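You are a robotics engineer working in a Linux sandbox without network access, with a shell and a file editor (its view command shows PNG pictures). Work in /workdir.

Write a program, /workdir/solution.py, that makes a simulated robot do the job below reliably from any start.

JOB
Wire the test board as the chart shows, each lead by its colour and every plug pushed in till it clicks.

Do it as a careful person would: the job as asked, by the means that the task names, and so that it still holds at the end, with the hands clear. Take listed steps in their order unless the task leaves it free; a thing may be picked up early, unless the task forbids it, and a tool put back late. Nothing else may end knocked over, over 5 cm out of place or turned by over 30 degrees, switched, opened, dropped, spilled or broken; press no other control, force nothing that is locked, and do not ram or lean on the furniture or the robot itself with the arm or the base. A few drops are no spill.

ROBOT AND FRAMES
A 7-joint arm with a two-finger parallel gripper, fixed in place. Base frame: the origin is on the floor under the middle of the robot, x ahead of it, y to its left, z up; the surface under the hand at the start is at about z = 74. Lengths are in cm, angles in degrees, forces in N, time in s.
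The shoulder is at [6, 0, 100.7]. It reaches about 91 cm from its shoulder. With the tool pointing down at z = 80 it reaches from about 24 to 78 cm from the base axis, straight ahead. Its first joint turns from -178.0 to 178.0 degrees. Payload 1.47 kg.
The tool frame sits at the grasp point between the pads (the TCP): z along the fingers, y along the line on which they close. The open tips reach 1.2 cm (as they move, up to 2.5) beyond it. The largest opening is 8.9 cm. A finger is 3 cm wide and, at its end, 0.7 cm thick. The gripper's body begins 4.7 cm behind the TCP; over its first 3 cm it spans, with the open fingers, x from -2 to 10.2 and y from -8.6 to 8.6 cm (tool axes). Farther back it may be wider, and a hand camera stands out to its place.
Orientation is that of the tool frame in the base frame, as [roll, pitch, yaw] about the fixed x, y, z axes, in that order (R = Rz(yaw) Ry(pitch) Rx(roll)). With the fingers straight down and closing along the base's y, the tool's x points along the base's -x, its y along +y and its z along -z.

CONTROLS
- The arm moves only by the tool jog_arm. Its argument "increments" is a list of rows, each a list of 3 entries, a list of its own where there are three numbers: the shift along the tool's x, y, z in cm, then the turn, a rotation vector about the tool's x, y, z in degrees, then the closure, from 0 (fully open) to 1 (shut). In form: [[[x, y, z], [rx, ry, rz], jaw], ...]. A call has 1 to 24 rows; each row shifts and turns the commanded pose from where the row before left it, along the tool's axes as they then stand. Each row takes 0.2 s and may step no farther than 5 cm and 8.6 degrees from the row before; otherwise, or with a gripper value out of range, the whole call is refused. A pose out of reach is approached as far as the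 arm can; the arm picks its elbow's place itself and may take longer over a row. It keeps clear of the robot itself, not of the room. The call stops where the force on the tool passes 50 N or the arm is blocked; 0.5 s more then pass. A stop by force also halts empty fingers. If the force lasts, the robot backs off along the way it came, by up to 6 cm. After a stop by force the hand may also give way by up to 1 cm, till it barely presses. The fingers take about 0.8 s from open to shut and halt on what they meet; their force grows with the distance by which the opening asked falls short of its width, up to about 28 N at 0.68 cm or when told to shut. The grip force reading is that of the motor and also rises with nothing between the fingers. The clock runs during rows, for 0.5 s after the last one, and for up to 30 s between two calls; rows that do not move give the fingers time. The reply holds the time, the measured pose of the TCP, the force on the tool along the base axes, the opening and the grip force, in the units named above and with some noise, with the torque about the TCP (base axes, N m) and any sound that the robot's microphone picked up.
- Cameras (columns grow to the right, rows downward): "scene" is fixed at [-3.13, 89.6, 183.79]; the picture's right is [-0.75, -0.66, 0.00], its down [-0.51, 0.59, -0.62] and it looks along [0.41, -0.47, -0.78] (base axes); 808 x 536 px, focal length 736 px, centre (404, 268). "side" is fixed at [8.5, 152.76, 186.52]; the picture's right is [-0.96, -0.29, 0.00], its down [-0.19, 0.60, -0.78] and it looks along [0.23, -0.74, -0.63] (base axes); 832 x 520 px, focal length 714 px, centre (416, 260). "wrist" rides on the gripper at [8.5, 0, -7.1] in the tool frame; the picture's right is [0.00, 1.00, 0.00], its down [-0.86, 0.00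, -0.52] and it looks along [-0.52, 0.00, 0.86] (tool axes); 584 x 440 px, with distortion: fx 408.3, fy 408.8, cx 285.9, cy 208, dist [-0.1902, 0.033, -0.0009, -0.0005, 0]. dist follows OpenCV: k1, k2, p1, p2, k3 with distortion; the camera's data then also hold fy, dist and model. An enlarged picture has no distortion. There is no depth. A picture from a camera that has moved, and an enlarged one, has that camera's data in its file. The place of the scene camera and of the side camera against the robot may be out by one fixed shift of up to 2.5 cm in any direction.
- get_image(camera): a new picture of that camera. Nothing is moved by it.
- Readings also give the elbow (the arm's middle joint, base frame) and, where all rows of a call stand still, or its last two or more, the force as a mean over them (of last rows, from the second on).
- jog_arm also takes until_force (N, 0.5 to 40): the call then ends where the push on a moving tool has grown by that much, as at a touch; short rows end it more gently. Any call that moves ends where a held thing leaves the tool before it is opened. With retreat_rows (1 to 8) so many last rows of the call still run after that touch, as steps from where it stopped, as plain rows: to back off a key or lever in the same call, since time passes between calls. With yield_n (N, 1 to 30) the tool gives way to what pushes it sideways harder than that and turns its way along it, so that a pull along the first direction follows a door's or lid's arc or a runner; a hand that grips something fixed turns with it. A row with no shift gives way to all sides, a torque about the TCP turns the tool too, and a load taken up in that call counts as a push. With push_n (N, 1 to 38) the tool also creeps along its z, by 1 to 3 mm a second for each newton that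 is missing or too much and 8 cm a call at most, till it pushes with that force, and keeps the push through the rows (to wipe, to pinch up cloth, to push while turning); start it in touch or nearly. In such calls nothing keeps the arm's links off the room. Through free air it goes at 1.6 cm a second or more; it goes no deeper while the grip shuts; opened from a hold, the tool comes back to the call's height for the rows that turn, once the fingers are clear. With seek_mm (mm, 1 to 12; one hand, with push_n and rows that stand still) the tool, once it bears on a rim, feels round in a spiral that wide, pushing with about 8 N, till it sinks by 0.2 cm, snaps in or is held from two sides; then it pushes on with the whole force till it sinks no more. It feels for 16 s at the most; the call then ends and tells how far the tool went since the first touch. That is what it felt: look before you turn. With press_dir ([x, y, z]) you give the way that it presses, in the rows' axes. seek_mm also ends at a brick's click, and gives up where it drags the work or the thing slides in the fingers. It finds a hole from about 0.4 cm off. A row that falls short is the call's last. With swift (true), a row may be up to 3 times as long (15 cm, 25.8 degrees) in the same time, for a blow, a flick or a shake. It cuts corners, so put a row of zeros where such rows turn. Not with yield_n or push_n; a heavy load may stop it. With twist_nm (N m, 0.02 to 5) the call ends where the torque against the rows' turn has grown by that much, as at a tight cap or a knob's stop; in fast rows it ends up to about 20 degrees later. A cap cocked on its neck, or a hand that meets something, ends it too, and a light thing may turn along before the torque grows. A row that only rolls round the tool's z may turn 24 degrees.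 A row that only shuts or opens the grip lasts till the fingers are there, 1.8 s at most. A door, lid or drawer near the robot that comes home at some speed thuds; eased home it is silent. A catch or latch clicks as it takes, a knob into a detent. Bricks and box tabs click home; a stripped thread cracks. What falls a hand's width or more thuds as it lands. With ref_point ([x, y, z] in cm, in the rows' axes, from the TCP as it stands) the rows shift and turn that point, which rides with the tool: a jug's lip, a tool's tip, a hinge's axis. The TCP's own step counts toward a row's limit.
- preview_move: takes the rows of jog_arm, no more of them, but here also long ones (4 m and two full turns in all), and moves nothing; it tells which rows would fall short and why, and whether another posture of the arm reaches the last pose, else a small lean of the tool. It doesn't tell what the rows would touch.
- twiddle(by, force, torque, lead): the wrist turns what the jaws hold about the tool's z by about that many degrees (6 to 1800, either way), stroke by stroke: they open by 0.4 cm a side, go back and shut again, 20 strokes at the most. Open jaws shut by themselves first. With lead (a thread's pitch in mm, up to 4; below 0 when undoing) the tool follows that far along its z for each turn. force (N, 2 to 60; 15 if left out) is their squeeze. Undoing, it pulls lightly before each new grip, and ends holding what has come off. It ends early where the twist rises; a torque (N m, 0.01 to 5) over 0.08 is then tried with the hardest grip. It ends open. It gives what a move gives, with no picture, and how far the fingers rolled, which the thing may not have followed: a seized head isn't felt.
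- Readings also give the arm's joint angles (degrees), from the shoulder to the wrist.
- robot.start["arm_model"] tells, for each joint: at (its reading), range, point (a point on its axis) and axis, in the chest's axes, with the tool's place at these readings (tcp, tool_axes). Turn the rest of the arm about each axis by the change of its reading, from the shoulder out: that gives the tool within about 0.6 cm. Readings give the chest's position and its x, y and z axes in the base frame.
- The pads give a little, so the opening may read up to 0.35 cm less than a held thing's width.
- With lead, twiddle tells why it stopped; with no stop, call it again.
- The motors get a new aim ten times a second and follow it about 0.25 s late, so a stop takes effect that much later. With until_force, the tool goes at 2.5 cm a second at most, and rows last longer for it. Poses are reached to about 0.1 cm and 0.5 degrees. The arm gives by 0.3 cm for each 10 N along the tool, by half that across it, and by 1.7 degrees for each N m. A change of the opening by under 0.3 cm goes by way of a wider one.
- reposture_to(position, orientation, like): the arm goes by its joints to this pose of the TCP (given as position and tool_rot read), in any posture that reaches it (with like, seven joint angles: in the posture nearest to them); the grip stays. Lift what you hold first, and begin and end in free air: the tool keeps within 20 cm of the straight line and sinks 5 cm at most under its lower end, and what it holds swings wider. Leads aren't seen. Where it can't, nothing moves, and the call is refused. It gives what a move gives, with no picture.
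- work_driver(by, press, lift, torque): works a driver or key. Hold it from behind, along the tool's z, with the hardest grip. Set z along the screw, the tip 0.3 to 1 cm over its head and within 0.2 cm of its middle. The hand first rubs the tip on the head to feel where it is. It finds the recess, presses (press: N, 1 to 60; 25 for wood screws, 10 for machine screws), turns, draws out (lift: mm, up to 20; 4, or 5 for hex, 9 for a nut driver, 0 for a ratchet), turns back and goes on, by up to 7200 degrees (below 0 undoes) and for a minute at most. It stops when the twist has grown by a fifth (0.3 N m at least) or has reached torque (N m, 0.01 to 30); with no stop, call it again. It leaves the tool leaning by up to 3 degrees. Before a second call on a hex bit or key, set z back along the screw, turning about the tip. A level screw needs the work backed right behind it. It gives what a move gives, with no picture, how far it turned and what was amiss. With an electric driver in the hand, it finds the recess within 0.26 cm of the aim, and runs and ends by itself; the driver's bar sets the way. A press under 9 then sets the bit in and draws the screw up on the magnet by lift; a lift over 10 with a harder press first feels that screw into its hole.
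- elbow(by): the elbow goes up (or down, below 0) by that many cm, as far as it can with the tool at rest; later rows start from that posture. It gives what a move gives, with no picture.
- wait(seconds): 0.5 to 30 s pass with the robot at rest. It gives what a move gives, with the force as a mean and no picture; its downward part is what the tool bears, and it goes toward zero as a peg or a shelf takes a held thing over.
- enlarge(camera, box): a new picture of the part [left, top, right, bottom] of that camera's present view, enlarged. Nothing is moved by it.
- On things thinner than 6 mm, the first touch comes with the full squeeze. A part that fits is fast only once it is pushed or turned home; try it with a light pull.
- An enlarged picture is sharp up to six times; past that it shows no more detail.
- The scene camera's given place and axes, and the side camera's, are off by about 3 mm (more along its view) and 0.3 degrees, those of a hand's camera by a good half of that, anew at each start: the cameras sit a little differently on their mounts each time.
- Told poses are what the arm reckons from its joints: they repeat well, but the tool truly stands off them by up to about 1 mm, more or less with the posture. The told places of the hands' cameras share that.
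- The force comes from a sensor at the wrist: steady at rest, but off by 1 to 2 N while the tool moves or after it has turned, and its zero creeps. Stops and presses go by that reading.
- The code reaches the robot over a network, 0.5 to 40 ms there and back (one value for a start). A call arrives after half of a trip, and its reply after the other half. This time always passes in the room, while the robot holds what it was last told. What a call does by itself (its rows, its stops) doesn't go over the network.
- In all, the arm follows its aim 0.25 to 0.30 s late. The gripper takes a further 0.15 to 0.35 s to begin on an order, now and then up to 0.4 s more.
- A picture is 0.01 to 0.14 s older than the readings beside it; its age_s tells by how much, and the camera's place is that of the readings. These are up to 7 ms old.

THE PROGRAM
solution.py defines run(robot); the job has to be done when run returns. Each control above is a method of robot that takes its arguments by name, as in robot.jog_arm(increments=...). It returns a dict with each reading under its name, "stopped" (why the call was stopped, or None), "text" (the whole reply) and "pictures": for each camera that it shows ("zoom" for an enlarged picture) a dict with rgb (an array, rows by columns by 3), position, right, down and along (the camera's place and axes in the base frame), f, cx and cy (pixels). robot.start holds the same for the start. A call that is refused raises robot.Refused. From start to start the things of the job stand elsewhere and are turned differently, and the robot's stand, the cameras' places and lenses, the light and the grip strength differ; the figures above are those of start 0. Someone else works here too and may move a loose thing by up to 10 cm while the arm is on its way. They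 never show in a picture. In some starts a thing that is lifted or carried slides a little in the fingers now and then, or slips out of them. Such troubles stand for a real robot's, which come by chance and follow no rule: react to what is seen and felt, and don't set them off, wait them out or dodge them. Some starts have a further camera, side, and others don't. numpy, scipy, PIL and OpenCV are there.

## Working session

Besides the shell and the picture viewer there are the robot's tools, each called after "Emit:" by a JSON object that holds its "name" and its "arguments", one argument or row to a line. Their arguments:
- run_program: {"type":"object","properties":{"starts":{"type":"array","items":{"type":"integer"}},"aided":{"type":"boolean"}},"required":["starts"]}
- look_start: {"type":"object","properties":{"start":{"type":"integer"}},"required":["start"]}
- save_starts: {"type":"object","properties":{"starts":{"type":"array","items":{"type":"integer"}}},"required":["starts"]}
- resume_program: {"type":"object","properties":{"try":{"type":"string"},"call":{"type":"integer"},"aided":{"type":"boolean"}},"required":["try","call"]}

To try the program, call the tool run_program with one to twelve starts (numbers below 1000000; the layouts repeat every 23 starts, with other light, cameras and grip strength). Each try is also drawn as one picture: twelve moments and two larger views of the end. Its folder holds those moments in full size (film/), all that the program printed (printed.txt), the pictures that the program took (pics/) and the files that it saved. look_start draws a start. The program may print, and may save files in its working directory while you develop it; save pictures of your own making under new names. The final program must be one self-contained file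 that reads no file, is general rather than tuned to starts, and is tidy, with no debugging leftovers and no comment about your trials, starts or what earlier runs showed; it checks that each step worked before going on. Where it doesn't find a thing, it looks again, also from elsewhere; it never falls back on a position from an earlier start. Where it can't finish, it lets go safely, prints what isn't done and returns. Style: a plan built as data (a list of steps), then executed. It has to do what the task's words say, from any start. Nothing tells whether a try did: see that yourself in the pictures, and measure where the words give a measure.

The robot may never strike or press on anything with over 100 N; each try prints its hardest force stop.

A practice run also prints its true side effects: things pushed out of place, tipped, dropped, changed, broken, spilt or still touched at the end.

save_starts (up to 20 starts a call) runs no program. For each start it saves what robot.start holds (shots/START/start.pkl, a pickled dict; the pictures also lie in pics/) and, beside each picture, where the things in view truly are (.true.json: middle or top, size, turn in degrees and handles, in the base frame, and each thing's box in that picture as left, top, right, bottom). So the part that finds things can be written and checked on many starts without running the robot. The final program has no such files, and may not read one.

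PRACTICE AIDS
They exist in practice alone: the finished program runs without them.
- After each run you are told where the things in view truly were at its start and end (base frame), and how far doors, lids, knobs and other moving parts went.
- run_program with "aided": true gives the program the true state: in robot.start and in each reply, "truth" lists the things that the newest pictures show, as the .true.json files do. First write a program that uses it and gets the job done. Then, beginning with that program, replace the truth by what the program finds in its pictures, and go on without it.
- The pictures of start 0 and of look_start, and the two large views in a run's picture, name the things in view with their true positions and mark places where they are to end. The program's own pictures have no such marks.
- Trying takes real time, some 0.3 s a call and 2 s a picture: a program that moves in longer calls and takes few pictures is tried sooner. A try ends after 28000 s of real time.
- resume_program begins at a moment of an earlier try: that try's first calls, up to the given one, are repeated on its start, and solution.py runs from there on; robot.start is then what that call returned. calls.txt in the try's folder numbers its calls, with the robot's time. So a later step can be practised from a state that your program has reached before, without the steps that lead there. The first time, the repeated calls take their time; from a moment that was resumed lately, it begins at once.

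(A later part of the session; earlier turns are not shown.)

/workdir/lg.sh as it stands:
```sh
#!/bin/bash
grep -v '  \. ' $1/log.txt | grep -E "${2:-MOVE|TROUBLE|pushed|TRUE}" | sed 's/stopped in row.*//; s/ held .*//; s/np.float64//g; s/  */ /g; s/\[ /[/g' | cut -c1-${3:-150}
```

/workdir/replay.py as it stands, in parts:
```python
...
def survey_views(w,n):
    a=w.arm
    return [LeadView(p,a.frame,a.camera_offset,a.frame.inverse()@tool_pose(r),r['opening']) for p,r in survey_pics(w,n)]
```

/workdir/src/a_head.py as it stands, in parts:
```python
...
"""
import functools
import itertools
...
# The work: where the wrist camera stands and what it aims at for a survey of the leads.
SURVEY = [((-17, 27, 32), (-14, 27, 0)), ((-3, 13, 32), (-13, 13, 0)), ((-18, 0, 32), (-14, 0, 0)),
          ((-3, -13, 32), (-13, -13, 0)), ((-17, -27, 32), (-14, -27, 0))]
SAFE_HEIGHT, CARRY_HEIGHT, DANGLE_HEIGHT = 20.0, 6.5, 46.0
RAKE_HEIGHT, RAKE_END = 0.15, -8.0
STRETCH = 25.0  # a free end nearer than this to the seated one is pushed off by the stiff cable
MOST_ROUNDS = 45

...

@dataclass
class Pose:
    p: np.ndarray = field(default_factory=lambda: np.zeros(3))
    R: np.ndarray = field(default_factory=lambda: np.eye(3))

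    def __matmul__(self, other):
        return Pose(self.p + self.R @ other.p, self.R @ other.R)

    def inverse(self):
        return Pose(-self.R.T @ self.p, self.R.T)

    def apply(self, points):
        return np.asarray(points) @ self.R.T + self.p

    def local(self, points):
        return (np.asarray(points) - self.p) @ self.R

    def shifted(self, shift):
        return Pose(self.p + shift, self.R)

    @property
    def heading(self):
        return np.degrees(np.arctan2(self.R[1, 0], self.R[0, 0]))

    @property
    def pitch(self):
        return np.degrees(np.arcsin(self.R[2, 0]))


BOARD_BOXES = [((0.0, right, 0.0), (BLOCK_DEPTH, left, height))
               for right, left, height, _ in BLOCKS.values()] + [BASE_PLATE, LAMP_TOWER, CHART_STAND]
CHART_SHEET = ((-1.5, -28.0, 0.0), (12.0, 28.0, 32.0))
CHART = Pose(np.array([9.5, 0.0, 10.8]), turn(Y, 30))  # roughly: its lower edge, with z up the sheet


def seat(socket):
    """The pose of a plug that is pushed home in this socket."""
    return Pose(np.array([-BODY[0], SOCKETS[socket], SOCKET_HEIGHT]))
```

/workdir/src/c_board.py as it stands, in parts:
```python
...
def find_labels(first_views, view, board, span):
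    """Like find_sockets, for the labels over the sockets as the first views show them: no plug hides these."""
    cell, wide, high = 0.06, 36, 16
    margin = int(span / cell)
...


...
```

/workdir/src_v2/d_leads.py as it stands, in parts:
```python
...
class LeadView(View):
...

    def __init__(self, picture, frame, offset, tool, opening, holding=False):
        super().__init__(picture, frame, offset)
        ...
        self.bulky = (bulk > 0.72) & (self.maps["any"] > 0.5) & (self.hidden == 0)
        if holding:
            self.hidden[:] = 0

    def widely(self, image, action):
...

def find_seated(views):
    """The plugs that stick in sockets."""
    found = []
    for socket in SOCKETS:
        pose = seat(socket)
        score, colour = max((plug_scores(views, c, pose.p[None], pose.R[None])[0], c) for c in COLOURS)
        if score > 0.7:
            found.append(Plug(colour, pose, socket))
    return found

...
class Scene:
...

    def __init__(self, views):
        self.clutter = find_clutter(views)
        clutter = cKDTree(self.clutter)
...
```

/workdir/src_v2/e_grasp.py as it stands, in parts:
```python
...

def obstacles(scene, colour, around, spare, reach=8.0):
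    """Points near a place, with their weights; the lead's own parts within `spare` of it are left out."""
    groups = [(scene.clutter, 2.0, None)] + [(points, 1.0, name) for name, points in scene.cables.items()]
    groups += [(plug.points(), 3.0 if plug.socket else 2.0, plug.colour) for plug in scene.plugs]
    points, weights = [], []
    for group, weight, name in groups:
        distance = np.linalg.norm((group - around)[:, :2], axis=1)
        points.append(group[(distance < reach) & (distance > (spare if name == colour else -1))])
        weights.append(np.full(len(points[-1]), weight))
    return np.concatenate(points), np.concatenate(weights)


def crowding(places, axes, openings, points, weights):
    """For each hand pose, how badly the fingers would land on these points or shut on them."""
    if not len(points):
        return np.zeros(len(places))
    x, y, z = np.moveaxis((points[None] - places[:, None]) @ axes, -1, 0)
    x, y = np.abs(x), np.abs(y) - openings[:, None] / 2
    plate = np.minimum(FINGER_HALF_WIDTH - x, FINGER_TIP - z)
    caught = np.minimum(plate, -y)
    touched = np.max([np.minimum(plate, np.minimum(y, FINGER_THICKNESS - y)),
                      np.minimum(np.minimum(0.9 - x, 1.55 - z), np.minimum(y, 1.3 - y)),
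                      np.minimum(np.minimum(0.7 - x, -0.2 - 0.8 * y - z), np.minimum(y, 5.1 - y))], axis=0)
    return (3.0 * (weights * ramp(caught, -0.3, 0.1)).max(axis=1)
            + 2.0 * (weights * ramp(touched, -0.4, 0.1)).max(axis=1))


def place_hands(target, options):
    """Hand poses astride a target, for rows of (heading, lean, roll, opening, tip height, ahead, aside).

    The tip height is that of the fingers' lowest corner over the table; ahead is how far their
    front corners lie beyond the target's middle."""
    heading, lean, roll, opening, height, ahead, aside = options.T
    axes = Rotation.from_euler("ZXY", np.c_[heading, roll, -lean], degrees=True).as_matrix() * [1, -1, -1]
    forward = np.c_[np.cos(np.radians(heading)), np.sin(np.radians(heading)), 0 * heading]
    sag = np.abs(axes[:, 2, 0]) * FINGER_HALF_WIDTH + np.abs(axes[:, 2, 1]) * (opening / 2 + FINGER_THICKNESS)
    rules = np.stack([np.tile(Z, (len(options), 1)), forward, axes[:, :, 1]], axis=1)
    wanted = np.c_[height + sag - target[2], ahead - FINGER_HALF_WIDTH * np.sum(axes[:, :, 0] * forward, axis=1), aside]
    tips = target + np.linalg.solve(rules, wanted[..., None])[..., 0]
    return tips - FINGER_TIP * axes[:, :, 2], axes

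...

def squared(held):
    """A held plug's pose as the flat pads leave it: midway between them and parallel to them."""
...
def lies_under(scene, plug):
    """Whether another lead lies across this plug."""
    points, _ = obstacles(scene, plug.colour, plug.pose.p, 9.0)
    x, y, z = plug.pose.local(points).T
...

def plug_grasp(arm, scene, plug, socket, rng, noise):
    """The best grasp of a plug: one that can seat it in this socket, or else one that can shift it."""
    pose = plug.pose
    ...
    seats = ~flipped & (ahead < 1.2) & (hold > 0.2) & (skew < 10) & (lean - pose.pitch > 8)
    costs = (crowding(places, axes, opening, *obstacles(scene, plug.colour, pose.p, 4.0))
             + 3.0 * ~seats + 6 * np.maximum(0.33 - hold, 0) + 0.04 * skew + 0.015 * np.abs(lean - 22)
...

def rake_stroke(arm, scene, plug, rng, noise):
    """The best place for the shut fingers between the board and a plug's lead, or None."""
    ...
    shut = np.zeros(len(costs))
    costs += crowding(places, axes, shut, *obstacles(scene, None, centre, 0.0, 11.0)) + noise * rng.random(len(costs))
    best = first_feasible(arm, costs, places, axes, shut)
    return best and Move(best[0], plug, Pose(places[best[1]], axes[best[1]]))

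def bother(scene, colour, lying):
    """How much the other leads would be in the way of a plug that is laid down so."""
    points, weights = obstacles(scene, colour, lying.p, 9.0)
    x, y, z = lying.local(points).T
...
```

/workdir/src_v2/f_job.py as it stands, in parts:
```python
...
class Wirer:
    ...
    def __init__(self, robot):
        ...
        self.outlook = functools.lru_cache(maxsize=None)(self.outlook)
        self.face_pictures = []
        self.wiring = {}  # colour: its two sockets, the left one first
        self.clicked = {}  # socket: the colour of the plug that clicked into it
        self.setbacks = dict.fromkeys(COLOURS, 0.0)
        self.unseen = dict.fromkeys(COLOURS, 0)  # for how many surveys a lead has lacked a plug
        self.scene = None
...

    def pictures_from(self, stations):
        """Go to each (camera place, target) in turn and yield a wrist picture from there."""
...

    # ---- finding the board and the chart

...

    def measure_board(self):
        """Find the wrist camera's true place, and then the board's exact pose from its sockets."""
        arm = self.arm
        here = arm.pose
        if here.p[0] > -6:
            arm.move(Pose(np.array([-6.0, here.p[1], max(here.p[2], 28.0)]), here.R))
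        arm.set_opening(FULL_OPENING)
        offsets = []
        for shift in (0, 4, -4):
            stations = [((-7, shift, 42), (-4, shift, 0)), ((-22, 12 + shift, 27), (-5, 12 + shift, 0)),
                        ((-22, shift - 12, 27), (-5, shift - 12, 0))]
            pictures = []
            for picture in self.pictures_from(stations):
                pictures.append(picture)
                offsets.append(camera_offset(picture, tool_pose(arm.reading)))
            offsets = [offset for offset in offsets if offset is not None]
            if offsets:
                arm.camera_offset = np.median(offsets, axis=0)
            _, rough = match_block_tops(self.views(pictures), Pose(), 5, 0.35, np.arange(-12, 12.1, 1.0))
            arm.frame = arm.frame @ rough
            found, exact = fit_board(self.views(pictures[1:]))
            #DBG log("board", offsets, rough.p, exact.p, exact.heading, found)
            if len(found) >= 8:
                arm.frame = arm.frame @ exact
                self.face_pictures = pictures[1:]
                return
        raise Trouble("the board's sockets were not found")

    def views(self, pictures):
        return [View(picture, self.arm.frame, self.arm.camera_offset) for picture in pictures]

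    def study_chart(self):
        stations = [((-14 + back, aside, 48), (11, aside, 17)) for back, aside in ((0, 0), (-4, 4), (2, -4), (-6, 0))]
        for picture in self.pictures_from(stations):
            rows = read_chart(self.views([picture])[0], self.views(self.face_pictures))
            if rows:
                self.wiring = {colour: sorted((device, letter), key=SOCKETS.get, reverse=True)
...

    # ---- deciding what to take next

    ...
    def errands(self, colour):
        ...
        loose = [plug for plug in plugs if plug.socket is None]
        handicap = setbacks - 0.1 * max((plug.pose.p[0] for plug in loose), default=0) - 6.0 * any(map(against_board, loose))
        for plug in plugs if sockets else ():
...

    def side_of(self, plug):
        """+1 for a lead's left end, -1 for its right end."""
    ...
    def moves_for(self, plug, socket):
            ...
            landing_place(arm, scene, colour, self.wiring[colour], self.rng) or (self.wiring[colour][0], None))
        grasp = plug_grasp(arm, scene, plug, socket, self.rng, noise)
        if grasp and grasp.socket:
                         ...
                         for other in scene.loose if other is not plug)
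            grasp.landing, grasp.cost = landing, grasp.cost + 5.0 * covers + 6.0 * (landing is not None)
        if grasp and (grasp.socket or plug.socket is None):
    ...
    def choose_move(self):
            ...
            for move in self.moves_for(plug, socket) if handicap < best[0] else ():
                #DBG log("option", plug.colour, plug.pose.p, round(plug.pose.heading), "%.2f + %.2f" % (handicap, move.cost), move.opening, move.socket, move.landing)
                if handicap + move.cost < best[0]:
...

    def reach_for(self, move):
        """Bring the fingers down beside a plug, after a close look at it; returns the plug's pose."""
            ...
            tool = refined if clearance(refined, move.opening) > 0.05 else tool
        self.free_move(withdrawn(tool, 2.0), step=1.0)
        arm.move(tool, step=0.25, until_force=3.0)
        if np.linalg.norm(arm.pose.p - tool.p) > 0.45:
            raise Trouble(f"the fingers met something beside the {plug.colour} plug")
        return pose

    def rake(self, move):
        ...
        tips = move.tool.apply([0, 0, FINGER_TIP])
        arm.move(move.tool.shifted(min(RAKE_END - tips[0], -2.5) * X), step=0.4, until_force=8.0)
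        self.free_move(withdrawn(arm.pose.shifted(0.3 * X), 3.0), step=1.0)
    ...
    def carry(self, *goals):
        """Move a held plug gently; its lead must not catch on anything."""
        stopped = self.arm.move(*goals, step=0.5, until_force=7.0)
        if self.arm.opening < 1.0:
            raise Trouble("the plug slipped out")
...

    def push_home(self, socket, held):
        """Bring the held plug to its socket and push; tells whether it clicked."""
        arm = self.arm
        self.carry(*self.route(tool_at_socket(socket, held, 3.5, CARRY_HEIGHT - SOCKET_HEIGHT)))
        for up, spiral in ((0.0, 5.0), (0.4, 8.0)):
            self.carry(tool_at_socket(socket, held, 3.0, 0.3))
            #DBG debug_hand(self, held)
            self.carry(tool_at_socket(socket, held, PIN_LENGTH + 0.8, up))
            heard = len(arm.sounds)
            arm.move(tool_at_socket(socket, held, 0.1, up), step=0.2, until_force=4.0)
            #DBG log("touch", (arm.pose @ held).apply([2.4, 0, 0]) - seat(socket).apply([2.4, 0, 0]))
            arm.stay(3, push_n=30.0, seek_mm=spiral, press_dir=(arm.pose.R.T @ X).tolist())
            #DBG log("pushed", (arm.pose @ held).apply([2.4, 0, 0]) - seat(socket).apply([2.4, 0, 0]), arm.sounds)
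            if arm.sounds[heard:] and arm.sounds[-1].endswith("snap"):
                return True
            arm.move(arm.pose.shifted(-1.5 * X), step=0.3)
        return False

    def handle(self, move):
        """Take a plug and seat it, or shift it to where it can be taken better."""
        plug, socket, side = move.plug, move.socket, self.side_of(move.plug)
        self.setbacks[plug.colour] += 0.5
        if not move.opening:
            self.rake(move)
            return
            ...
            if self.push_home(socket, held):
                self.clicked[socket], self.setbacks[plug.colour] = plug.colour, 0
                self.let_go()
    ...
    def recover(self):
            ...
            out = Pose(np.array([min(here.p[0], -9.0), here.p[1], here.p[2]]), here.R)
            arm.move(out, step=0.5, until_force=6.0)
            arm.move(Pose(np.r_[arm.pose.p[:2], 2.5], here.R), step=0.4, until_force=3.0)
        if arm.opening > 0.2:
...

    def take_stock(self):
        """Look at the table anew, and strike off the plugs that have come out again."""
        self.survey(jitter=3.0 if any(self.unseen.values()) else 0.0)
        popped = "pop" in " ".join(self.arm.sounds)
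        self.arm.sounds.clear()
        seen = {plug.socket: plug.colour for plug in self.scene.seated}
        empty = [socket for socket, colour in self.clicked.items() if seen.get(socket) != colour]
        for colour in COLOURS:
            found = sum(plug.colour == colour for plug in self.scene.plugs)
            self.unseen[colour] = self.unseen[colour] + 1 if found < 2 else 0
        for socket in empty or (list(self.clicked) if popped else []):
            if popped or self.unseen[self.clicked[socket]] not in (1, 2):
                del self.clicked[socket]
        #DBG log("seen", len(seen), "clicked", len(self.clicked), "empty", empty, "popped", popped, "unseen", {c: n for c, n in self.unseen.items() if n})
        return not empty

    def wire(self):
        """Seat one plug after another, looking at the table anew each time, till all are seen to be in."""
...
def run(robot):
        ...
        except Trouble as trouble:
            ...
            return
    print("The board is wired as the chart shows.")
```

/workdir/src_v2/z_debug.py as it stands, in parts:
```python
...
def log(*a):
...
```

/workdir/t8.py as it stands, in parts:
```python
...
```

View /workdir/v/a.png

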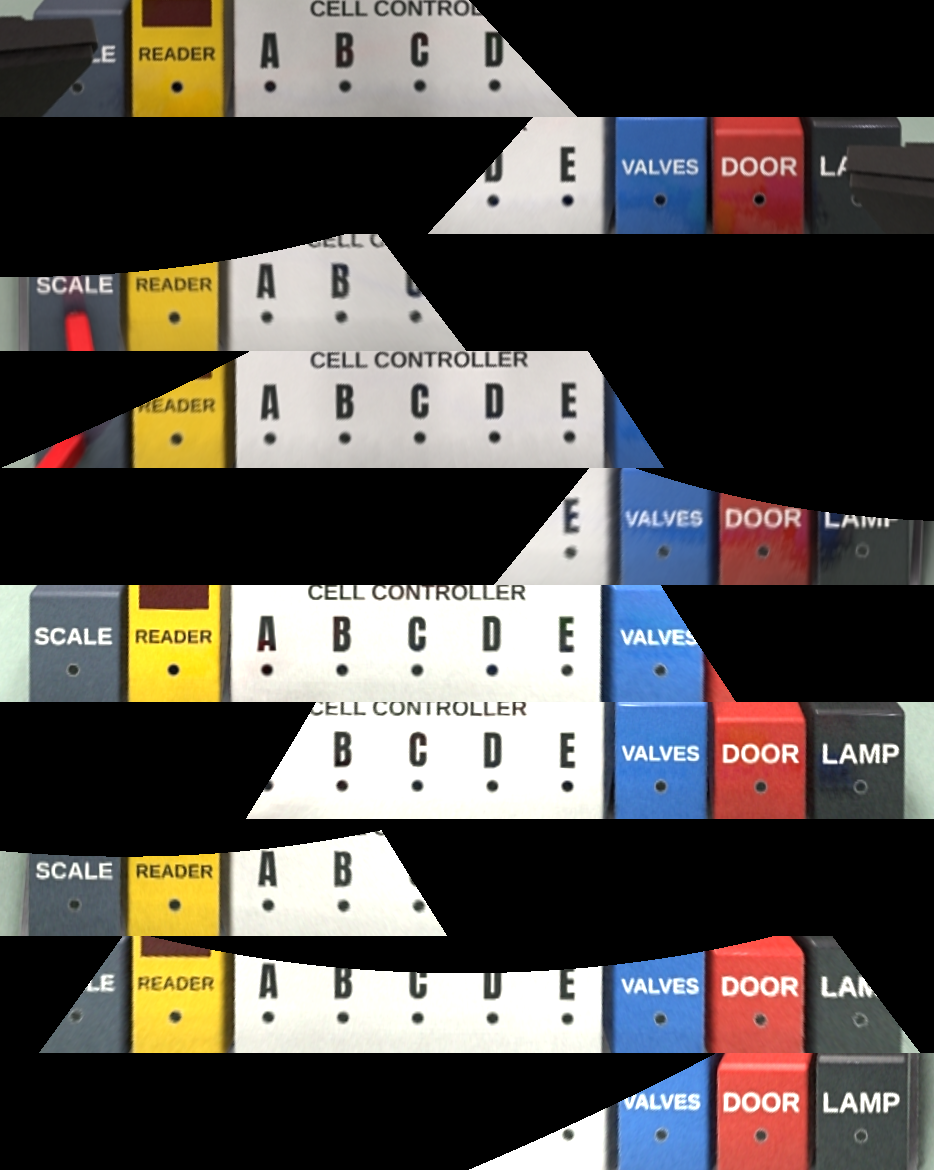

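```bash
cd /workdir && python3 - <<'E'
def sub(path, *pairs):
    s=open(path).read()
    for a,b in pairs:
        assert s.count(a)==1,(path,a,s.count(a))
        s=s.replace(a,b)
    open(path,'w').write(s)
open('sub.py','w').write('''def sub(path, *pairs):
    s=open(path).read()
    for a,b in pairs:
        assert s.count(a)==1,(path,a,s.count(a))
        s=s.replace(a,b)
    open(path,'w').write(s)
def cut(path, start, end, new):
    s=open(path).read(); a=s.index(start); b=s.index(end,a) if end else len(s)
    open(path,'w').write(s[:a]+new+s[b:])
''')
from sub import cut
sub('src/c_board.py',("0.06, 36, 16","0.06, 34, 13"))
cut('src/a_head.py',"SURVEY = [","SAFE_HEIGHT,",'''SURVEY = [((-18, 27, 32), (-12.5, 27, 0)), ((-3, 13, 32), (-13, 13, 0)), ((-18, 0, 32), (-12.5, 0, 0)),
          ((-3, -13, 32), (-13, -13, 0)), ((-18, -27, 32), (-12.5, -27, 0))]
WIDE_SURVEY = [((-8, 42, 38), (-8, 40, 0))] + SURVEY + [((-8, -42, 38), (-8, -40, 0))]
''')
sub('src/a_head.py',("MOST_ROUNDS = 45","PUSHES = ((17.0, 5.0, 0.0), (21.0, 8.0, 0.3))  # force, search width in mm, aim above the socket\nMOST_ROUNDS = 45"))

sub('src/d_leads.py',(", tool, opening, holding=False):",", tool, opening):"),("        if holding:\n            self.hidden[:] = 0\n",""),
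 ('''def find_seated(views):
    """The plugs that stick in sockets."""
    found = []
    for socket in SOCKETS:
        pose = seat(socket)
        score, colour = max((plug_scores(views, c, pose.p[None], pose.R[None])[0], c) for c in COLOURS)
        if score > 0.7:
''','''def find_seated(views, expected):
    """The plugs that stick in sockets; less proof is asked for those that are expected there."""
    found = []
    for socket in SOCKETS:
        pose = seat(socket)
        score, colour = max((plug_scores(views, c, pose.p[None], pose.R[None])[0] + 0.55 * (expected.get(socket) == c), c)
                            for c in COLOURS)
        if score > 0.85:
'''),("def __init__(self, views):\n        self.clutter","def __init__(self, views, expected):\n        self.clutter"),("find_seated(views)\n        self.loose","find_seated(views, expected)\n        self.loose"))

cut('src/e_grasp.py',"def obstacles(","def place_hands(",'''def obstacles(scene, colour, around, spare, reach=8.0):
    """Points near a place, with their weights and whether a sliding finger would push them aside.

    The lead's own parts within `spare` of the place are left out."""
    groups = [(scene.clutter, 2.0, np.inf, None)] + [(points, 1.0, 0.65, name) for name, points in scene.cables.items()]
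    groups += [(plug.points(), 3.0, np.inf, plug.colour) for plug in scene.seated]
    groups += [(plug.points(), 2.0, -np.inf, plug.colour) for plug in scene.loose]
    points, weights, yields = [], [], []
    for group, weight, yields_above, name in groups:
        distance = np.linalg.norm((group - around)[:, :2], axis=1)
        points.append(group[(distance < reach) & (distance > (spare if name == colour else -1))])
        weights.append(np.full(len(points[-1]), weight))
        yields.append(points[-1][:, 2] > yields_above)
    return np.concatenate(points), np.concatenate(weights), np.concatenate(yields)


def crowding(places, axes, openings, points, weights, shutting=True):
    """For each hand pose, how badly the fingers would land on these points or shut on them."""
    x, y, z = np.moveaxis((np.float32(points)[None] - np.float32(places)[:, None]) @ np.float32(axes), -1, 0)
    x, y = np.abs(x), np.abs(y) - np.float32(openings)[:, None] / 2
    plate = np.minimum(FINGER_HALF_WIDTH - x, FINGER_TIP - z)
    caught = np.minimum(plate, -y)
    touched = np.max([np.minimum(plate, np.minimum(y, FINGER_THICKNESS - y)),
                      np.minimum(np.minimum(0.9 - x, 1.55 - z), np.minimum(y, 1.3 - y)),
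                      np.minimum(np.minimum(0.7 - x, -0.2 - 0.8 * y - z), np.minimum(y, 5.1 - y))], axis=0)
    return (3.0 * shutting * (weights * ramp(caught, -0.3, 0.1)).max(axis=1, initial=0)
            + 2.0 * (weights * ramp(touched, -0.4, 0.1)).max(axis=1, initial=0))


def ways_in(scene, plug, places, axes, openings, costs):
    """For each grasp, the best way in and how crowded it is: straight down, or down nearby and along the plug."""
    centre, cable = plug.pose.p, scene.cables[plug.colour]
    points, weights, yields = obstacles(scene, plug.colour, centre, 4.0, 6.0)
    crowded, slides = crowding(places, axes, openings, points, weights), np.zeros_like(places)
    if (costs + crowded).min() > 1.2:
        pushed = crowding(places, axes, openings, points, weights * np.where(yields, 0.25, 1.0))
        chosen = np.argsort(costs + pushed)[:200]
        points, weights, _ = obstacles(scene, plug.colour, centre, 8.0, 10.0)
        own = cable[np.abs(np.linalg.norm(cable - centre, axis=1) - 5.3) < 2.7]
        for length in (2.5, -2.5, 4.0, -4.0, 5.5, -5.5):
            slide = length * unit(plug.pose.R[:, 0] * [1, 1, 0])
            entry = places[chosen] - slide, axes[chosen], openings[chosen]
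            total = (0.7 + 0.1 * abs(length) + pushed[chosen] + crowding(*entry, points, weights)
                     + crowding(*entry, own, 0.7, shutting=False))
            better = total < crowded[chosen]
            crowded[chosen[better]], slides[chosen[better]] = total[better], slide
    return slides, crowded


''')
cut('src/e_grasp.py',"@dataclass\nclass Move","def squared(",'''@dataclass
class Move:
    """A way to handle a plug: with no opening the shut fingers rake it out from the board."""
    cost: float
    plug: Plug
    tool: Pose
    opening: float = 0.0
    slide: np.ndarray = field(default_factory=lambda: np.zeros(3))  # the fingers' last stretch, along the table
    socket: str = None  # None if the hold only serves to shift the plug
    landing: np.ndarray = None  # where the other end is to be laid first, if it has to be


def best_feasible(arm, costs, move_at):
    """The cheapest of these moves that is in reach and keeps off the board, or None."""
    best, solved = None, 0
    for index in np.argsort(costs):
        if costs[index] >= (best.cost if best else 30) or solved > 40:
            break
        move = move_at(index)
        room = clearance(move.tool, move.opening)
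        move.cost += 3 * max(0.0, 0.55 - room)
        if room > 0.12 and (best is None or move.cost < best.cost):
            entry = move.tool.shifted(-move.slide)
            way = [withdrawn(move.tool)] + ([entry, withdrawn(entry)] if move.slide.any() else [])
            if all(clearance(pose, move.opening) > 0.12 for pose in way):
                solved += 1
                if all(map(arm.reaches, [move.tool] + way)):
                    best = move
    return best


def withdrawn(tool, distance=3.5):
    return tool.shifted(-distance * tool.R[:, 2])


def home_pose(arm, socket, held):
    """A tool pose in reach that has the held plug home in a socket, rolled about its pin if need be; or None."""
    for roll in (0, 14, -14, 28, -28):
        tool = seat(socket) @ Pose(R=turn(X, roll)) @ held.inverse()
        if clearance(tool, RELEASE_OPENING) < 0.05:
            return None
        if arm.reaches(tool) and arm.reaches(tool.shifted(3 * Z - 4 * X)):
            return tool
    return None


''')
sub('src/e_grasp.py',("points, _ = obstacles(scene, plug.colour, plug.pose.p, 9.0)","points, _, _ = obstacles(scene, plug.colour, plug.pose.p, 9.0)"),
 ("points, weights = obstacles(scene, colour, lying.p, 9.0)","points, weights, _ = obstacles(scene, colour, lying.p, 9.0)"),
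 ('''*obstacles(scene, None, centre, 0.0, 11.0)) + noise * rng.random(len(costs))
    best = first_feasible(arm, costs, places, axes, shut)
    return best and Move(best[0], plug, Pose(places[best[1]], axes[best[1]]))''','''*obstacles(scene, None, centre, 0.0, 11.0)[:2]) + noise * rng.random(len(costs))
    return best_feasible(arm, costs, lambda i: Move(costs[i], plug, Pose(places[i], axes[i])))'''))
cut('src/e_grasp.py',"    costs = (crowding(places, axes, opening, *obstacles","def rake_stroke(",'''    stances = np.c_[lean, height, ahead]
    for stance in np.unique(stances[seats], axis=0):
        alike = np.flatnonzero(seats & (stances == stance).all(axis=1))
        straightest = alike[np.argmin(skew[alike])]
        held = squared(Pose(places[straightest], axes[straightest]).inverse() @ pose)
        seats[alike] = home_pose(arm, socket, held) is not None
    costs = (shift_cost * ~seats + 6 * np.maximum(0.33 - hold, 0) + 0.04 * skew + 0.015 * np.abs(lean - 22)
             + 0.5 * (2.8 - opening) + 1.5 * np.abs(aside) + 0.2 * np.abs(ahead - 1.1) + noise * rng.random(len(hold)))
    slides, crowded = ways_in(scene, plug, places, axes, opening, costs)
    costs += crowded + 1.0 * lies_under(scene, plug)
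    return best_feasible(arm, costs, lambda i: Move(costs[i], plug, Pose(places[i], axes[i]), opening[i], slides[i],
                                                    socket if seats[i] else None))


''')
sub('src/e_grasp.py',("def plug_grasp(arm, scene, plug, socket, rng, noise):","def plug_grasp(arm, scene, plug, socket, shift_cost, rng, noise):"),
  ("or else one that can shift it.","or for a further cost one that can shift it."))

P='src/f_job.py'
sub(P,("        self.face_pictures = []\n","        self.face_views = []  # the board's face as it was first seen\n"),
 ("        self.unseen = dict","        self.shifts = dict.fromkeys(COLOURS, 0)  # how often a lead was merely shifted since its last click\n        self.unseen = dict"))
cut(P,"    def pictures_from(","    # ---- finding the board and","""    def shots_from(self, stations):
        \"\"\"Go to each (camera place, target) in turn and yield a wrist picture with the tool's pose in the room.\"\"\"
        for camera, target in stations:
            tool = self.outlook(tuple(camera), target)
            if tool is not None:
                self.arm.travel(tool)
                yield self.arm.picture(), tool_pose(self.arm.reading)

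    def views(self, shots):
        return [View(picture, self.arm.frame, self.arm.camera_offset) for picture, _ in shots]

    def lead_view(self, picture, tool, opening):
        frame = self.arm.frame
        return LeadView(picture, frame, self.arm.camera_offset, frame.inverse() @ tool, opening)

    def close_view(self, point, reach):
        \"\"\"An enlarged wrist picture of what lies within reach of a point.\"\"\"
        arm, start = self.arm, self.robot.start["pictures"]["wrist"]
        view = View(start)
        view.camera = arm.pose @ self.mount
        size = np.array(view.rgb.shape[1::-1])
        half = np.minimum(size / size[1] * reach * start["f"] / np.linalg.norm(point - view.camera.p), size / 2)
        middle = np.clip(view.project(point), half, size - half)
        return self.lead_view(arm.picture(np.r_[middle - half, middle + half]), tool_pose(arm.reading), arm.opening)

    def rise(self):
        \"\"\"Take the empty hand up and away from the board.\"\"\"
        for _ in range(3):
            here = self.arm.pose
            if here.p[2] < SAFE_HEIGHT - 2:
                self.arm.move(Pose(np.array([min(here.p[0], -7.0), here.p[1], SAFE_HEIGHT]), here.R))

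    def survey(self, expected, widely):
        \"\"\"Look at all the leads, and measure the board anew if it no longer stands where it did.\"\"\"
        arm = self.arm
        self.rise()
        arm.jaw = 1.0
        arm.stay()
        stations = [(camera + self.rng.uniform(-3, 3, 3), target) for camera, target in WIDE_SURVEY] if widely else SURVEY
        shots = list(self.shots_from(stations if arm.pose.p[1] > 0 else stations[::-1]))
        facing = [view for view in self.views(shots) if view.camera.p[0] < -10]
        marks, drift = fit_board(facing, functools.partial(find_labels, self.face_views), 1e-3)
        #DBG log("drift", marks, drift.p, "%.2f" % drift.heading)
        if marks < 4 or np.abs(drift.apply(box_corners(BASE_PLATE)) - box_corners(BASE_PLATE)).max() > 0.3:
            self.measure_board()
        views = [self.lead_view(picture, tool, 0.0) for picture, tool in shots]
        self.scene = Scene(views, expected)
        #DBG debug_scene(self, views)

""")
cut(P,"    def measure_board(","    # ---- deciding what","""    def measure_board(self):
        \"\"\"Find the wrist camera's true place and the board's exact pose: from its sockets, later from their labels.\"\"\"
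        arm = self.arm
        here = arm.pose
        if here.p[0] > -6:
            arm.move(Pose(np.array([-6.0, here.p[1], max(here.p[2], 28.0)]), here.R))
        arm.set_opening(FULL_OPENING)
        marks, rise = (functools.partial(find_labels, self.face_views), 1e-3) if self.face_views else (find_sockets, 10.0)
        for shift in (0, 4, -4):
            stations = [((-7, shift, 42), (-4, shift, 0))] + [((-22, y + shift, 27), (-5, y + shift, 0)) for y in (15, 0, -15)]
            shots = list(self.shots_from(stations))
            offsets = [offset for offset in itertools.starmap(camera_offset, shots) if offset is not None]
            if offsets and not self.face_views:
                arm.camera_offset = np.median(offsets, axis=0)
            _, rough = match_block_tops(self.views(shots), Pose(), 11, 0.35, np.arange(-18, 18.1, 1.0))
            arm.frame = arm.frame @ rough
            found, exact = fit_board(self.views(shots[1:]), marks, rise)
            arm.frame = arm.frame @ exact
            self.outlook.cache_clear()
            #DBG log("board", offsets, rough.p, exact.p, exact.heading, (rough @ exact).p, (rough @ exact).heading, found)
            if found >= 7:
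                self.face_views = self.face_views or self.views(shots[1:])
                return
        raise Trouble("the board's sockets were not found")

    def study_chart(self):
        stations = [((-14 + back, aside, 48), (11, aside, 17)) for back, aside in ((0, 0), (-4, 4), (2, -4), (-6, 0))]
        for shot in self.shots_from(stations):
            rows = read_chart(*self.views([shot]), self.face_views)
            if rows:
                self.wiring = {colour: sorted((device, letter), key=SOCKETS.get, reverse=True)
                               for device, colour, letter in rows}
                return
        raise Trouble("the chart could not be read")

""")
cut(P,"        handicap = setbacks - 0.1","    def side_of(","""        handicap = setbacks - 0.25 * max((plug.pose.p[0] for plug in loose), default=0) - 6.0 * any(map(against_board, loose))
        for plug in plugs if sockets else ():
            mate = next((other for other in plugs if other is not plug), None)
            free = [socket for socket in sockets if not (mate and mate.socket == socket)]
            side = self.side_of(plug)
            stretch = side * (SOCKETS[sockets[0 if side > 0 else -1]] - mate.pose.p[1]) if mate else 0.0
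            if self.clicked.get(plug.socket) == colour:
                if mate or self.unseen[colour] > 2:
                    yield 16.0 + 0.3 * setbacks, plug, None
            elif plug.socket in free or len(free) == 1:
                yield handicap - 6.0, plug, plug.socket if plug.socket in free else free[0]
            elif stretch > STRETCH - 1:
                yield handicap + 0.1 * max(0.0, STRETCH + 8 - stretch), plug, free[0 if side > 0 else 1]
            else:
                yield handicap + (0.0 if against_board(plug) else 5.0), plug, None

""")
sub(P,("plug_grasp(arm, scene, plug, socket, self.rng, noise)","plug_grasp(arm, scene, plug, socket, 3.0 + self.shifts[colour], self.rng, noise)"),
 ("grasp.cost + 5.0 * covers + 6.0 * (landing is not None)","grasp.cost + 5.0 * covers + 1.0 * (landing is not None)"),
 ("move.opening, move.socket, move.landing)","move.opening, move.socket, move.landing, move.slide.any())"),
 ("""        self.free_move(withdrawn(tool, 2.0), step=1.0)
        arm.move(tool, step=0.25, until_force=3.0)
        if np.linalg.norm(arm.pose.p - tool.p) > 0.45:
            raise Trouble(f"the fingers met something beside the {plug.colour} plug")
        return pose
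""","""        entry = tool.shifted(-move.slide)
        self.free_move(*([withdrawn(entry)] if move.slide.any() else []), withdrawn(entry, 2.0), step=1.0)
        self.feel_to(entry, 0.25)
        if move.slide.any():
            self.feel_to(arm.pose.shifted(move.slide), 0.4)
        return pose
"""),
 ("    def reach_for(",'''    def feel_to(self, goal, step):
        """Move the fingers among the leads; where they touch down a little early, they ease off."""
        arm = self.arm
        if arm.move(goal, step=step, until_force=3.0):
            if np.linalg.norm(arm.pose.p - goal.p) > 0.45:
                raise Trouble("the fingers met something beside the plug")
            arm.move(arm.pose.shifted(0.15 * Z))

    def reach_for('''),
 ("min(RAKE_END - tips[0], -2.5)","min(RAKE_END - tips[0], -4.0)"),
 ("step=0.5, until_force=7.0)\n        if self.arm.opening","step=0.5, until_force=6.0)\n        if self.arm.opening"),
 ("""        if not move.opening:
            self.rake(move)""","""        self.shifts[plug.colour] += bool(move.opening and not socket)
        if not move.opening:
            self.rake(move)"""),
 ("self.clicked[socket], self.setbacks[plug.colour] = plug.colour, 0","self.clicked[socket], self.setbacks[plug.colour], self.shifts[plug.colour] = plug.colour, 0, 0"))
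cut(P,"    def push_home(","    def handle(","""    def push_home(self, socket, held):
        \"\"\"Bring the held plug to its socket and push; tells whether it clicked.\"\"\"
        arm = self.arm
        home = home_pose(arm, socket, held)
        if home is None:
            return False
        self.carry(*self.route(home.shifted([-3.5, 0, CARRY_HEIGHT - SOCKET_HEIGHT])))
        for force, spiral, up in PUSHES:
            self.carry(home.shifted([-3.0, 0, 0.3]))
            #DBG debug_hand(self, held)
            self.carry(home.shifted([-PIN_LENGTH - 0.8, 0, up]))
            heard = len(arm.sounds)
            arm.move(home.shifted([-0.1, 0, up]), step=0.2, until_force=4.0)
            #DBG log("touch", arm.pose.p - home.p)
            arm.stay(3, push_n=force, seek_mm=spiral, press_dir=(arm.pose.R.T @ X).tolist())
            #DBG log("pushed", arm.pose.p - home.p, arm.sounds, "roll %.0f" % np.degrees(np.arcsin(-home.R[2, 1])))
            if arm.sounds[heard:] and arm.sounds[-1].endswith("snap"):
                return True
            arm.move(arm.pose.shifted(-1.5 * X), step=0.3)
        return False

""")
cut(P,"    def take_stock(","    def wire(","""    def take_stock(self):
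        \"\"\"Look at the table anew and strike off plugs that have come out; tells whether all others are seen in.\"\"\"
        popped = any("pop" in sound for sound in self.arm.sounds)
        self.arm.sounds.clear()
        self.survey({} if popped else self.clicked, widely=any(self.unseen.values()))
        for colour in COLOURS:
            found = sum(plug.colour == colour for plug in self.scene.plugs)
            self.unseen[colour] = self.unseen[colour] + 1 if found < 2 else 0
        seen = {plug.socket: plug.colour for plug in self.scene.seated}
        empty = [socket for socket, colour in self.clicked.items() if seen.get(socket) != colour]
        for socket in empty:
            if self.unseen[self.clicked[socket]] not in (1, 2):
                del self.clicked[socket]
        #DBG log("seen", len(seen), "clicked", len(self.clicked), "empty", empty, "popped", popped, "unseen", {c: n for c, n in self.unseen.items() if n})
        return not empty

""")
sub(P,("""            print(f"Not done: {', '.join(name for name, _ in PLAN[number:-1])} ({trouble}).", *wirer.missing(), sep="\\n")
            return""","""            print(f"Not done: {', '.join(name for name, _ in PLAN[number:])} ({trouble}).", *wirer.missing(), sep="\\n")
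            with contextlib.suppress(Trouble):
                wirer.recover()
                wirer.rise()
            return"""))
sub('src/a_head.py',("import functools","import contextlib\nimport functools"))
sub('src/z_debug.py',("view = w.close_view(expected.p, 3.4, holding=True)","view = w.close_view(expected.p, 3.4)"),
 ('"o", g.opening, "tool"','"o", g.opening, "slide %.1f" % (g.slide @ g.plug.pose.R[:, 0]), "tool"'),
 ('print("%d t%.0f" % (_LOG["n"], _LOG["t"]), *a, file=f)','print("%d t%.0f" % (_LOG["n"], _LOG["t"]), *a, *(["cpu %.1f" % time.process_time()] if a[0] in ("drift", "seen", "MOVE") else []), file=f)'),
 ('_LOG["t"] > 1250','_LOG["t"] > 1300'))
sub('replay.py',("survey_pics(w,n)]\n","survey_pics(w,n)]\n"))
sub('t8.py',("Scene(V)","Scene(V,{})"),("G.landing if G.opening","(G.landing,round(G.slide@g.pose.R[:,0],1)) if G.opening"))
E
sed -i 's/"%.2f" % drift/"%.2f" % drift/' src/f_job.py; ./build.sh dev && python3 t8.py 1 2 9 15 | sed 's/np.float64//g; s/  */ /g; s/\[ /[/g; s/array//g' | cut -c1-170
```

```text
1 [[-18, 27, 32, 0], [-6, 13, 32, 0], [-18, 0, 32, 0], [-6, -12, 32, 0], [-18, -27, 32, 0], [-14, 0, 48, 0], [-7, 0, 42, 0], [-22, 12, 27, 0], [-22, -12, 27, 0]] 0.1
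 red [-12.49 23.3 0.7 ] 88 h3.1 SCALE [('0.03', 'SCALE', 2.8, 'l20 r0', (None, (0.0)))] 0.1s
 red [-16.84 -17.34 0.7 ] -98 h8.1 None [('5.93', 'C', 2.1, 'l12 r-0', (([-12.5, 31. , 46. ]), (0.0)))] 0.3s
 blue [-3.01 13.8 0.7 ] 88 h-5.2 READER [('4.97', None, 0.0, 'l0 r-43', ([-1.29, 6.6 , 0.63]))] 2.6s
 blue [-4.55 -27.13 0.7 ] -91 h-5.2 None [('3.57', None, 2.8, 'l15 r-0', (None, (0.0))), ('3.30', None, 0.0, 'l0 r-25', ([-1.77, -27.93, 0.45]))] 0.3s
 yellow [-20.73 11.02 0.7 ] 94 h3.2 A [('6.65', 'A', 2.1, 'l20 r7', (None, (0.0)))] 0.2s
 yellow [-12.92 -29. 0.7 ] -79 h8.2 None [('6.03', 'A', 2.8, 'l20 r0', (([-7.5, -22. , 46. ]), (0.0)))] 0.2s
 green [-8.08 -10.94 0.7 ] -88 h2.0 DOOR [('0.03', 'DOOR', 2.8, 'l20 r0', (None, (0.0)))] 0.1s
 green [-9.66 29.95 0.7 ] 94 h7.0 None [('1.03', 'DOOR', 2.8, 'l20 r0', (([-7.5, 10.4, 46. ]), (0.0)))] 0.2s
 white [-17.39 15.92 0.7 ] 101 h9.3 None [('1.03', 'D', 2.8, 'l20 r0', (([-12.5, -29.5, 46. ]), (0.0)))] 0.2s
 white [-17.25 -24.74 0.69] -83 h4.3 LAMP [('5.03', 'LAMP', 2.8, 'l20 r0', (None, (0.0)))] 0.1s
2 [[-18, 27, 32, 0], [-8, 9, 32, -1], [-16, 2, 32, 0], [-6, -14, 37, 0], [-15, -27, 32, -300], [-14, 0, 48, 0], [-7, 0, 42, 0], [-22, 12, 27, 0], [-19, -11, 27, -53]] 0.7
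 red [-6.04 9.02 0.7 ] 95 h-5.9 SCALE [('4.53', 'SCALE', 2.1, 'l12 r-7', (None, (0.0))), ('3.34', None, 0.0, 'l0 r-25', ([-3.17, 8.22, 0.45]))] 0.5s
 red [-0.51 -31.39 0.7 ] -91 h-0.9 None [('3.11', None, 2.8, 'l15 r-0', (None, (0.0)))] 0.3s
 blue [-2.65 16.66 0.7 ] 91 h-5.3 READER [('5.62', None, 0.0, 'l0 r-35', ([-1.43, 8.66, 0.55]))] 1.0s
 blue [-2.72 -24.43 0.7 ] -87 h-5.3 None [('6.80', None, 2.1, 'l15 r-7', (None, (0.0))), ('4.39', None, 0.0, 'l0 r35', ([-1.63, -19.63, 0.55]))] 0.9s
 yellow [-17.28 7.79 0.69] 107 h2.3 A [('5.04', 'A', 2.8, 'l20 r0', (None, (0.0)))] 0.1s
 yellow [-9.02 -31.72 0.7 ] -99 h7.3 None [('1.03', 'VALVES', 2.8, 'l20 r0', (([-7.5, 16.4, 46. ]), (0.0)))] 0.2s
 green [-4.74 17.03 0.7 ] 67 h-4.8 None [('6.47', None, 2.1, 'l3 r-7', (None, (0.0))), ('4.54', None, 0.0, 'l0 r-15', ([-3.92, 13.03, 0.33]))] 0.4s
 green [-16.55 -22.28 0.7 ] -106 h-4.8 DOOR [('0.03', 'DOOR', 2.8, 'l20 r0', (None, (0.0)))] 0.1s
 white [-9.07 28.52 0.69] 90 h7.1 None [('6.03', 'LAMP', 2.8, 'l20 r0', (([-7.5, 10.4, 46. ]), (0.0)))] 0.1s
 white [-8.54 -12.29 0.7 ] -94 h2.1 LAMP [('5.61', 'LAMP', 2.1, 'l20 r0', (None, (0.0)))] 0.1s
9 [[-18, 27, 32, 0], [-9, 11, 32, -1], [-18, 0, 32, 301], [-6, -13, 32, 0], [-15, -29, 32, 0], [-11, 1, 53, 0], [-7, 0, 42, 0], [-22, 12, 27, 309], [-16, -13, 27, -304]] 
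 red [-10.02 -22.12 0.69] -91 h-0.7 None [('1.03', 'C', 2.8, 'l20 r0', (([-7.5, 34. , 46. ]), (0.0)))] 0.1s
 red [-1.33 17.52 0.7 ] 64 h-5.7 SCALE [('4.92', None, 0.0, 'l0 r-35', ([-1.43, 11.92, 0.55]))] 1.1s
 blue [-3.34 21.04 0.69] 90 h-5.4 READER [('6.70', None, 2.1, 'l3 r19', (None, (0.0))), ('5.99', None, 0.0, 'l0 r-35', ([-1.43, 23.44, 0.55]))] 0.7s
 blue [-2.52 -19.94 0.7 ] -88 h-5.4 None [('8.10', None, 0.0, 'l0 r43', ([-2.09, -16.74, 0.63]))] 1.1s
 yellow [-12.75 16.23 0.7 ] 73 h3.2 A [('7.38', 'A', 2.1, 'l20 r0', (None, (0.0)))] 0.1s
 yellow [-20.77 -22.64 0.7 ] -77 h3.7 VALVES [('5.03', 'VALVES', 2.8, 'l20 r0', (None, (0.0)))] 0.1s
 green [-10.59 24.03 0.7 ] 83 h-0.6 None [('1.03', 'E', 2.8, 'l20 r0', (([-7.5, -34. , 46. ]), (0.0)))] 0.1s
 green [-1.51 -14.76 0.71] -67 h-5.6 DOOR [('4.78', None, 0.0, 'l0 r35', ([-1.43, -9.16, 0.55]))] 1.1s
 white [-15.09 -7.89 0.69] -86 h3.8 LAMP [('5.03', 'LAMP', 2.8, 'l20 r-0', (None, (0.0)))] 0.1s
 white [-19.13 33.02 0.7 ] 101 h8.8 None [('1.03', 'D', 2.8, 'l20 r0', (([-7.5, -29.5, 46. ]), (0.0)))] 0.1s
15 [[-18, 27, 32, 0], [-7, 8, 32, -2], [-18, 0, 32, 0], [-8, -17, 32, -1], [-18, -27, 32, -59], [-14, 0, 48, 0], [-7, 0, 42, 0], [-22, 12, 27, 0], [-22, -12, 27, 0]] 0.3
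 red [-3.37 13.01 1.02] 60 h-5.2 SCALE [('8.48', None, 2.1, 'l24 r-7', (None, (0.0))), ('4.09', None, 0.0, 'l0 r-25', ([-2.77, 9.01, 0.45]))] 1.5s
 red [-9.48 -25.43 0.7 ] -74 h-0.2 None [('6.03', 'SCALE', 2.8, 'l20 r0', (([-7.5, -4.4, 46. ]), (0.0)))] 0.5s
 blue [-4.73 -23.25 0.7 ] -89 h-4.8 None [('4.91', None, 2.1, 'l3 r13', (None, (0.0))), ('4.56', None, 0.0, 'l0 r-25', ([-2.57, -20.05, 0.45]))] 0.4s
 blue [-4.65 17.7 0.7 ] 89 h-4.8 READER [('5.13', None, 2.1, 'l3 r-13', (None, (0.0))), ('3.68', None, 0.0, 'l0 r-35', ([-1.63, 17.7 , 0.55]))] 0.4s
 yellow [-15.5 -26.01 0.7 ] -87 h4.5 VALVES [('0.04', 'VALVES', 2.8, 'l20 r-0', (None, (0.0)))] 0.1s
 yellow [-19.07 14.81 0.7 ] 98 h3.9 A [('5.98', 'A', 2.8, 'l28 r0', (None, (0.0)))] 0.1s
 green [-6.66 -18.22 0.7 ] -80 h1.7 DOOR [('6.00', 'DOOR', 2.1, 'l28 r0', (None, (0.0)))] 0.1s
 green [-11.86 22.59 0.7 ] 94 h6.7 None [('1.03', 'E', 2.8, 'l20 r0', (([-10., -34., 46.]), (0.0)))] 0.1s
 white [-16.28 -16.6 1.08] -88 h4.1 LAMP [('5.20', 'LAMP', 2.8, 'l21 r0', (None, (0.0)))] 0.1s
 white [-18.56 24.2 0.7 ] 94 h9.1 None [('1.03', 'D', 2.8, 'l20 r-0', (([-12.5, -32.5, 46. ]), (0.0)))] 0.2s
```

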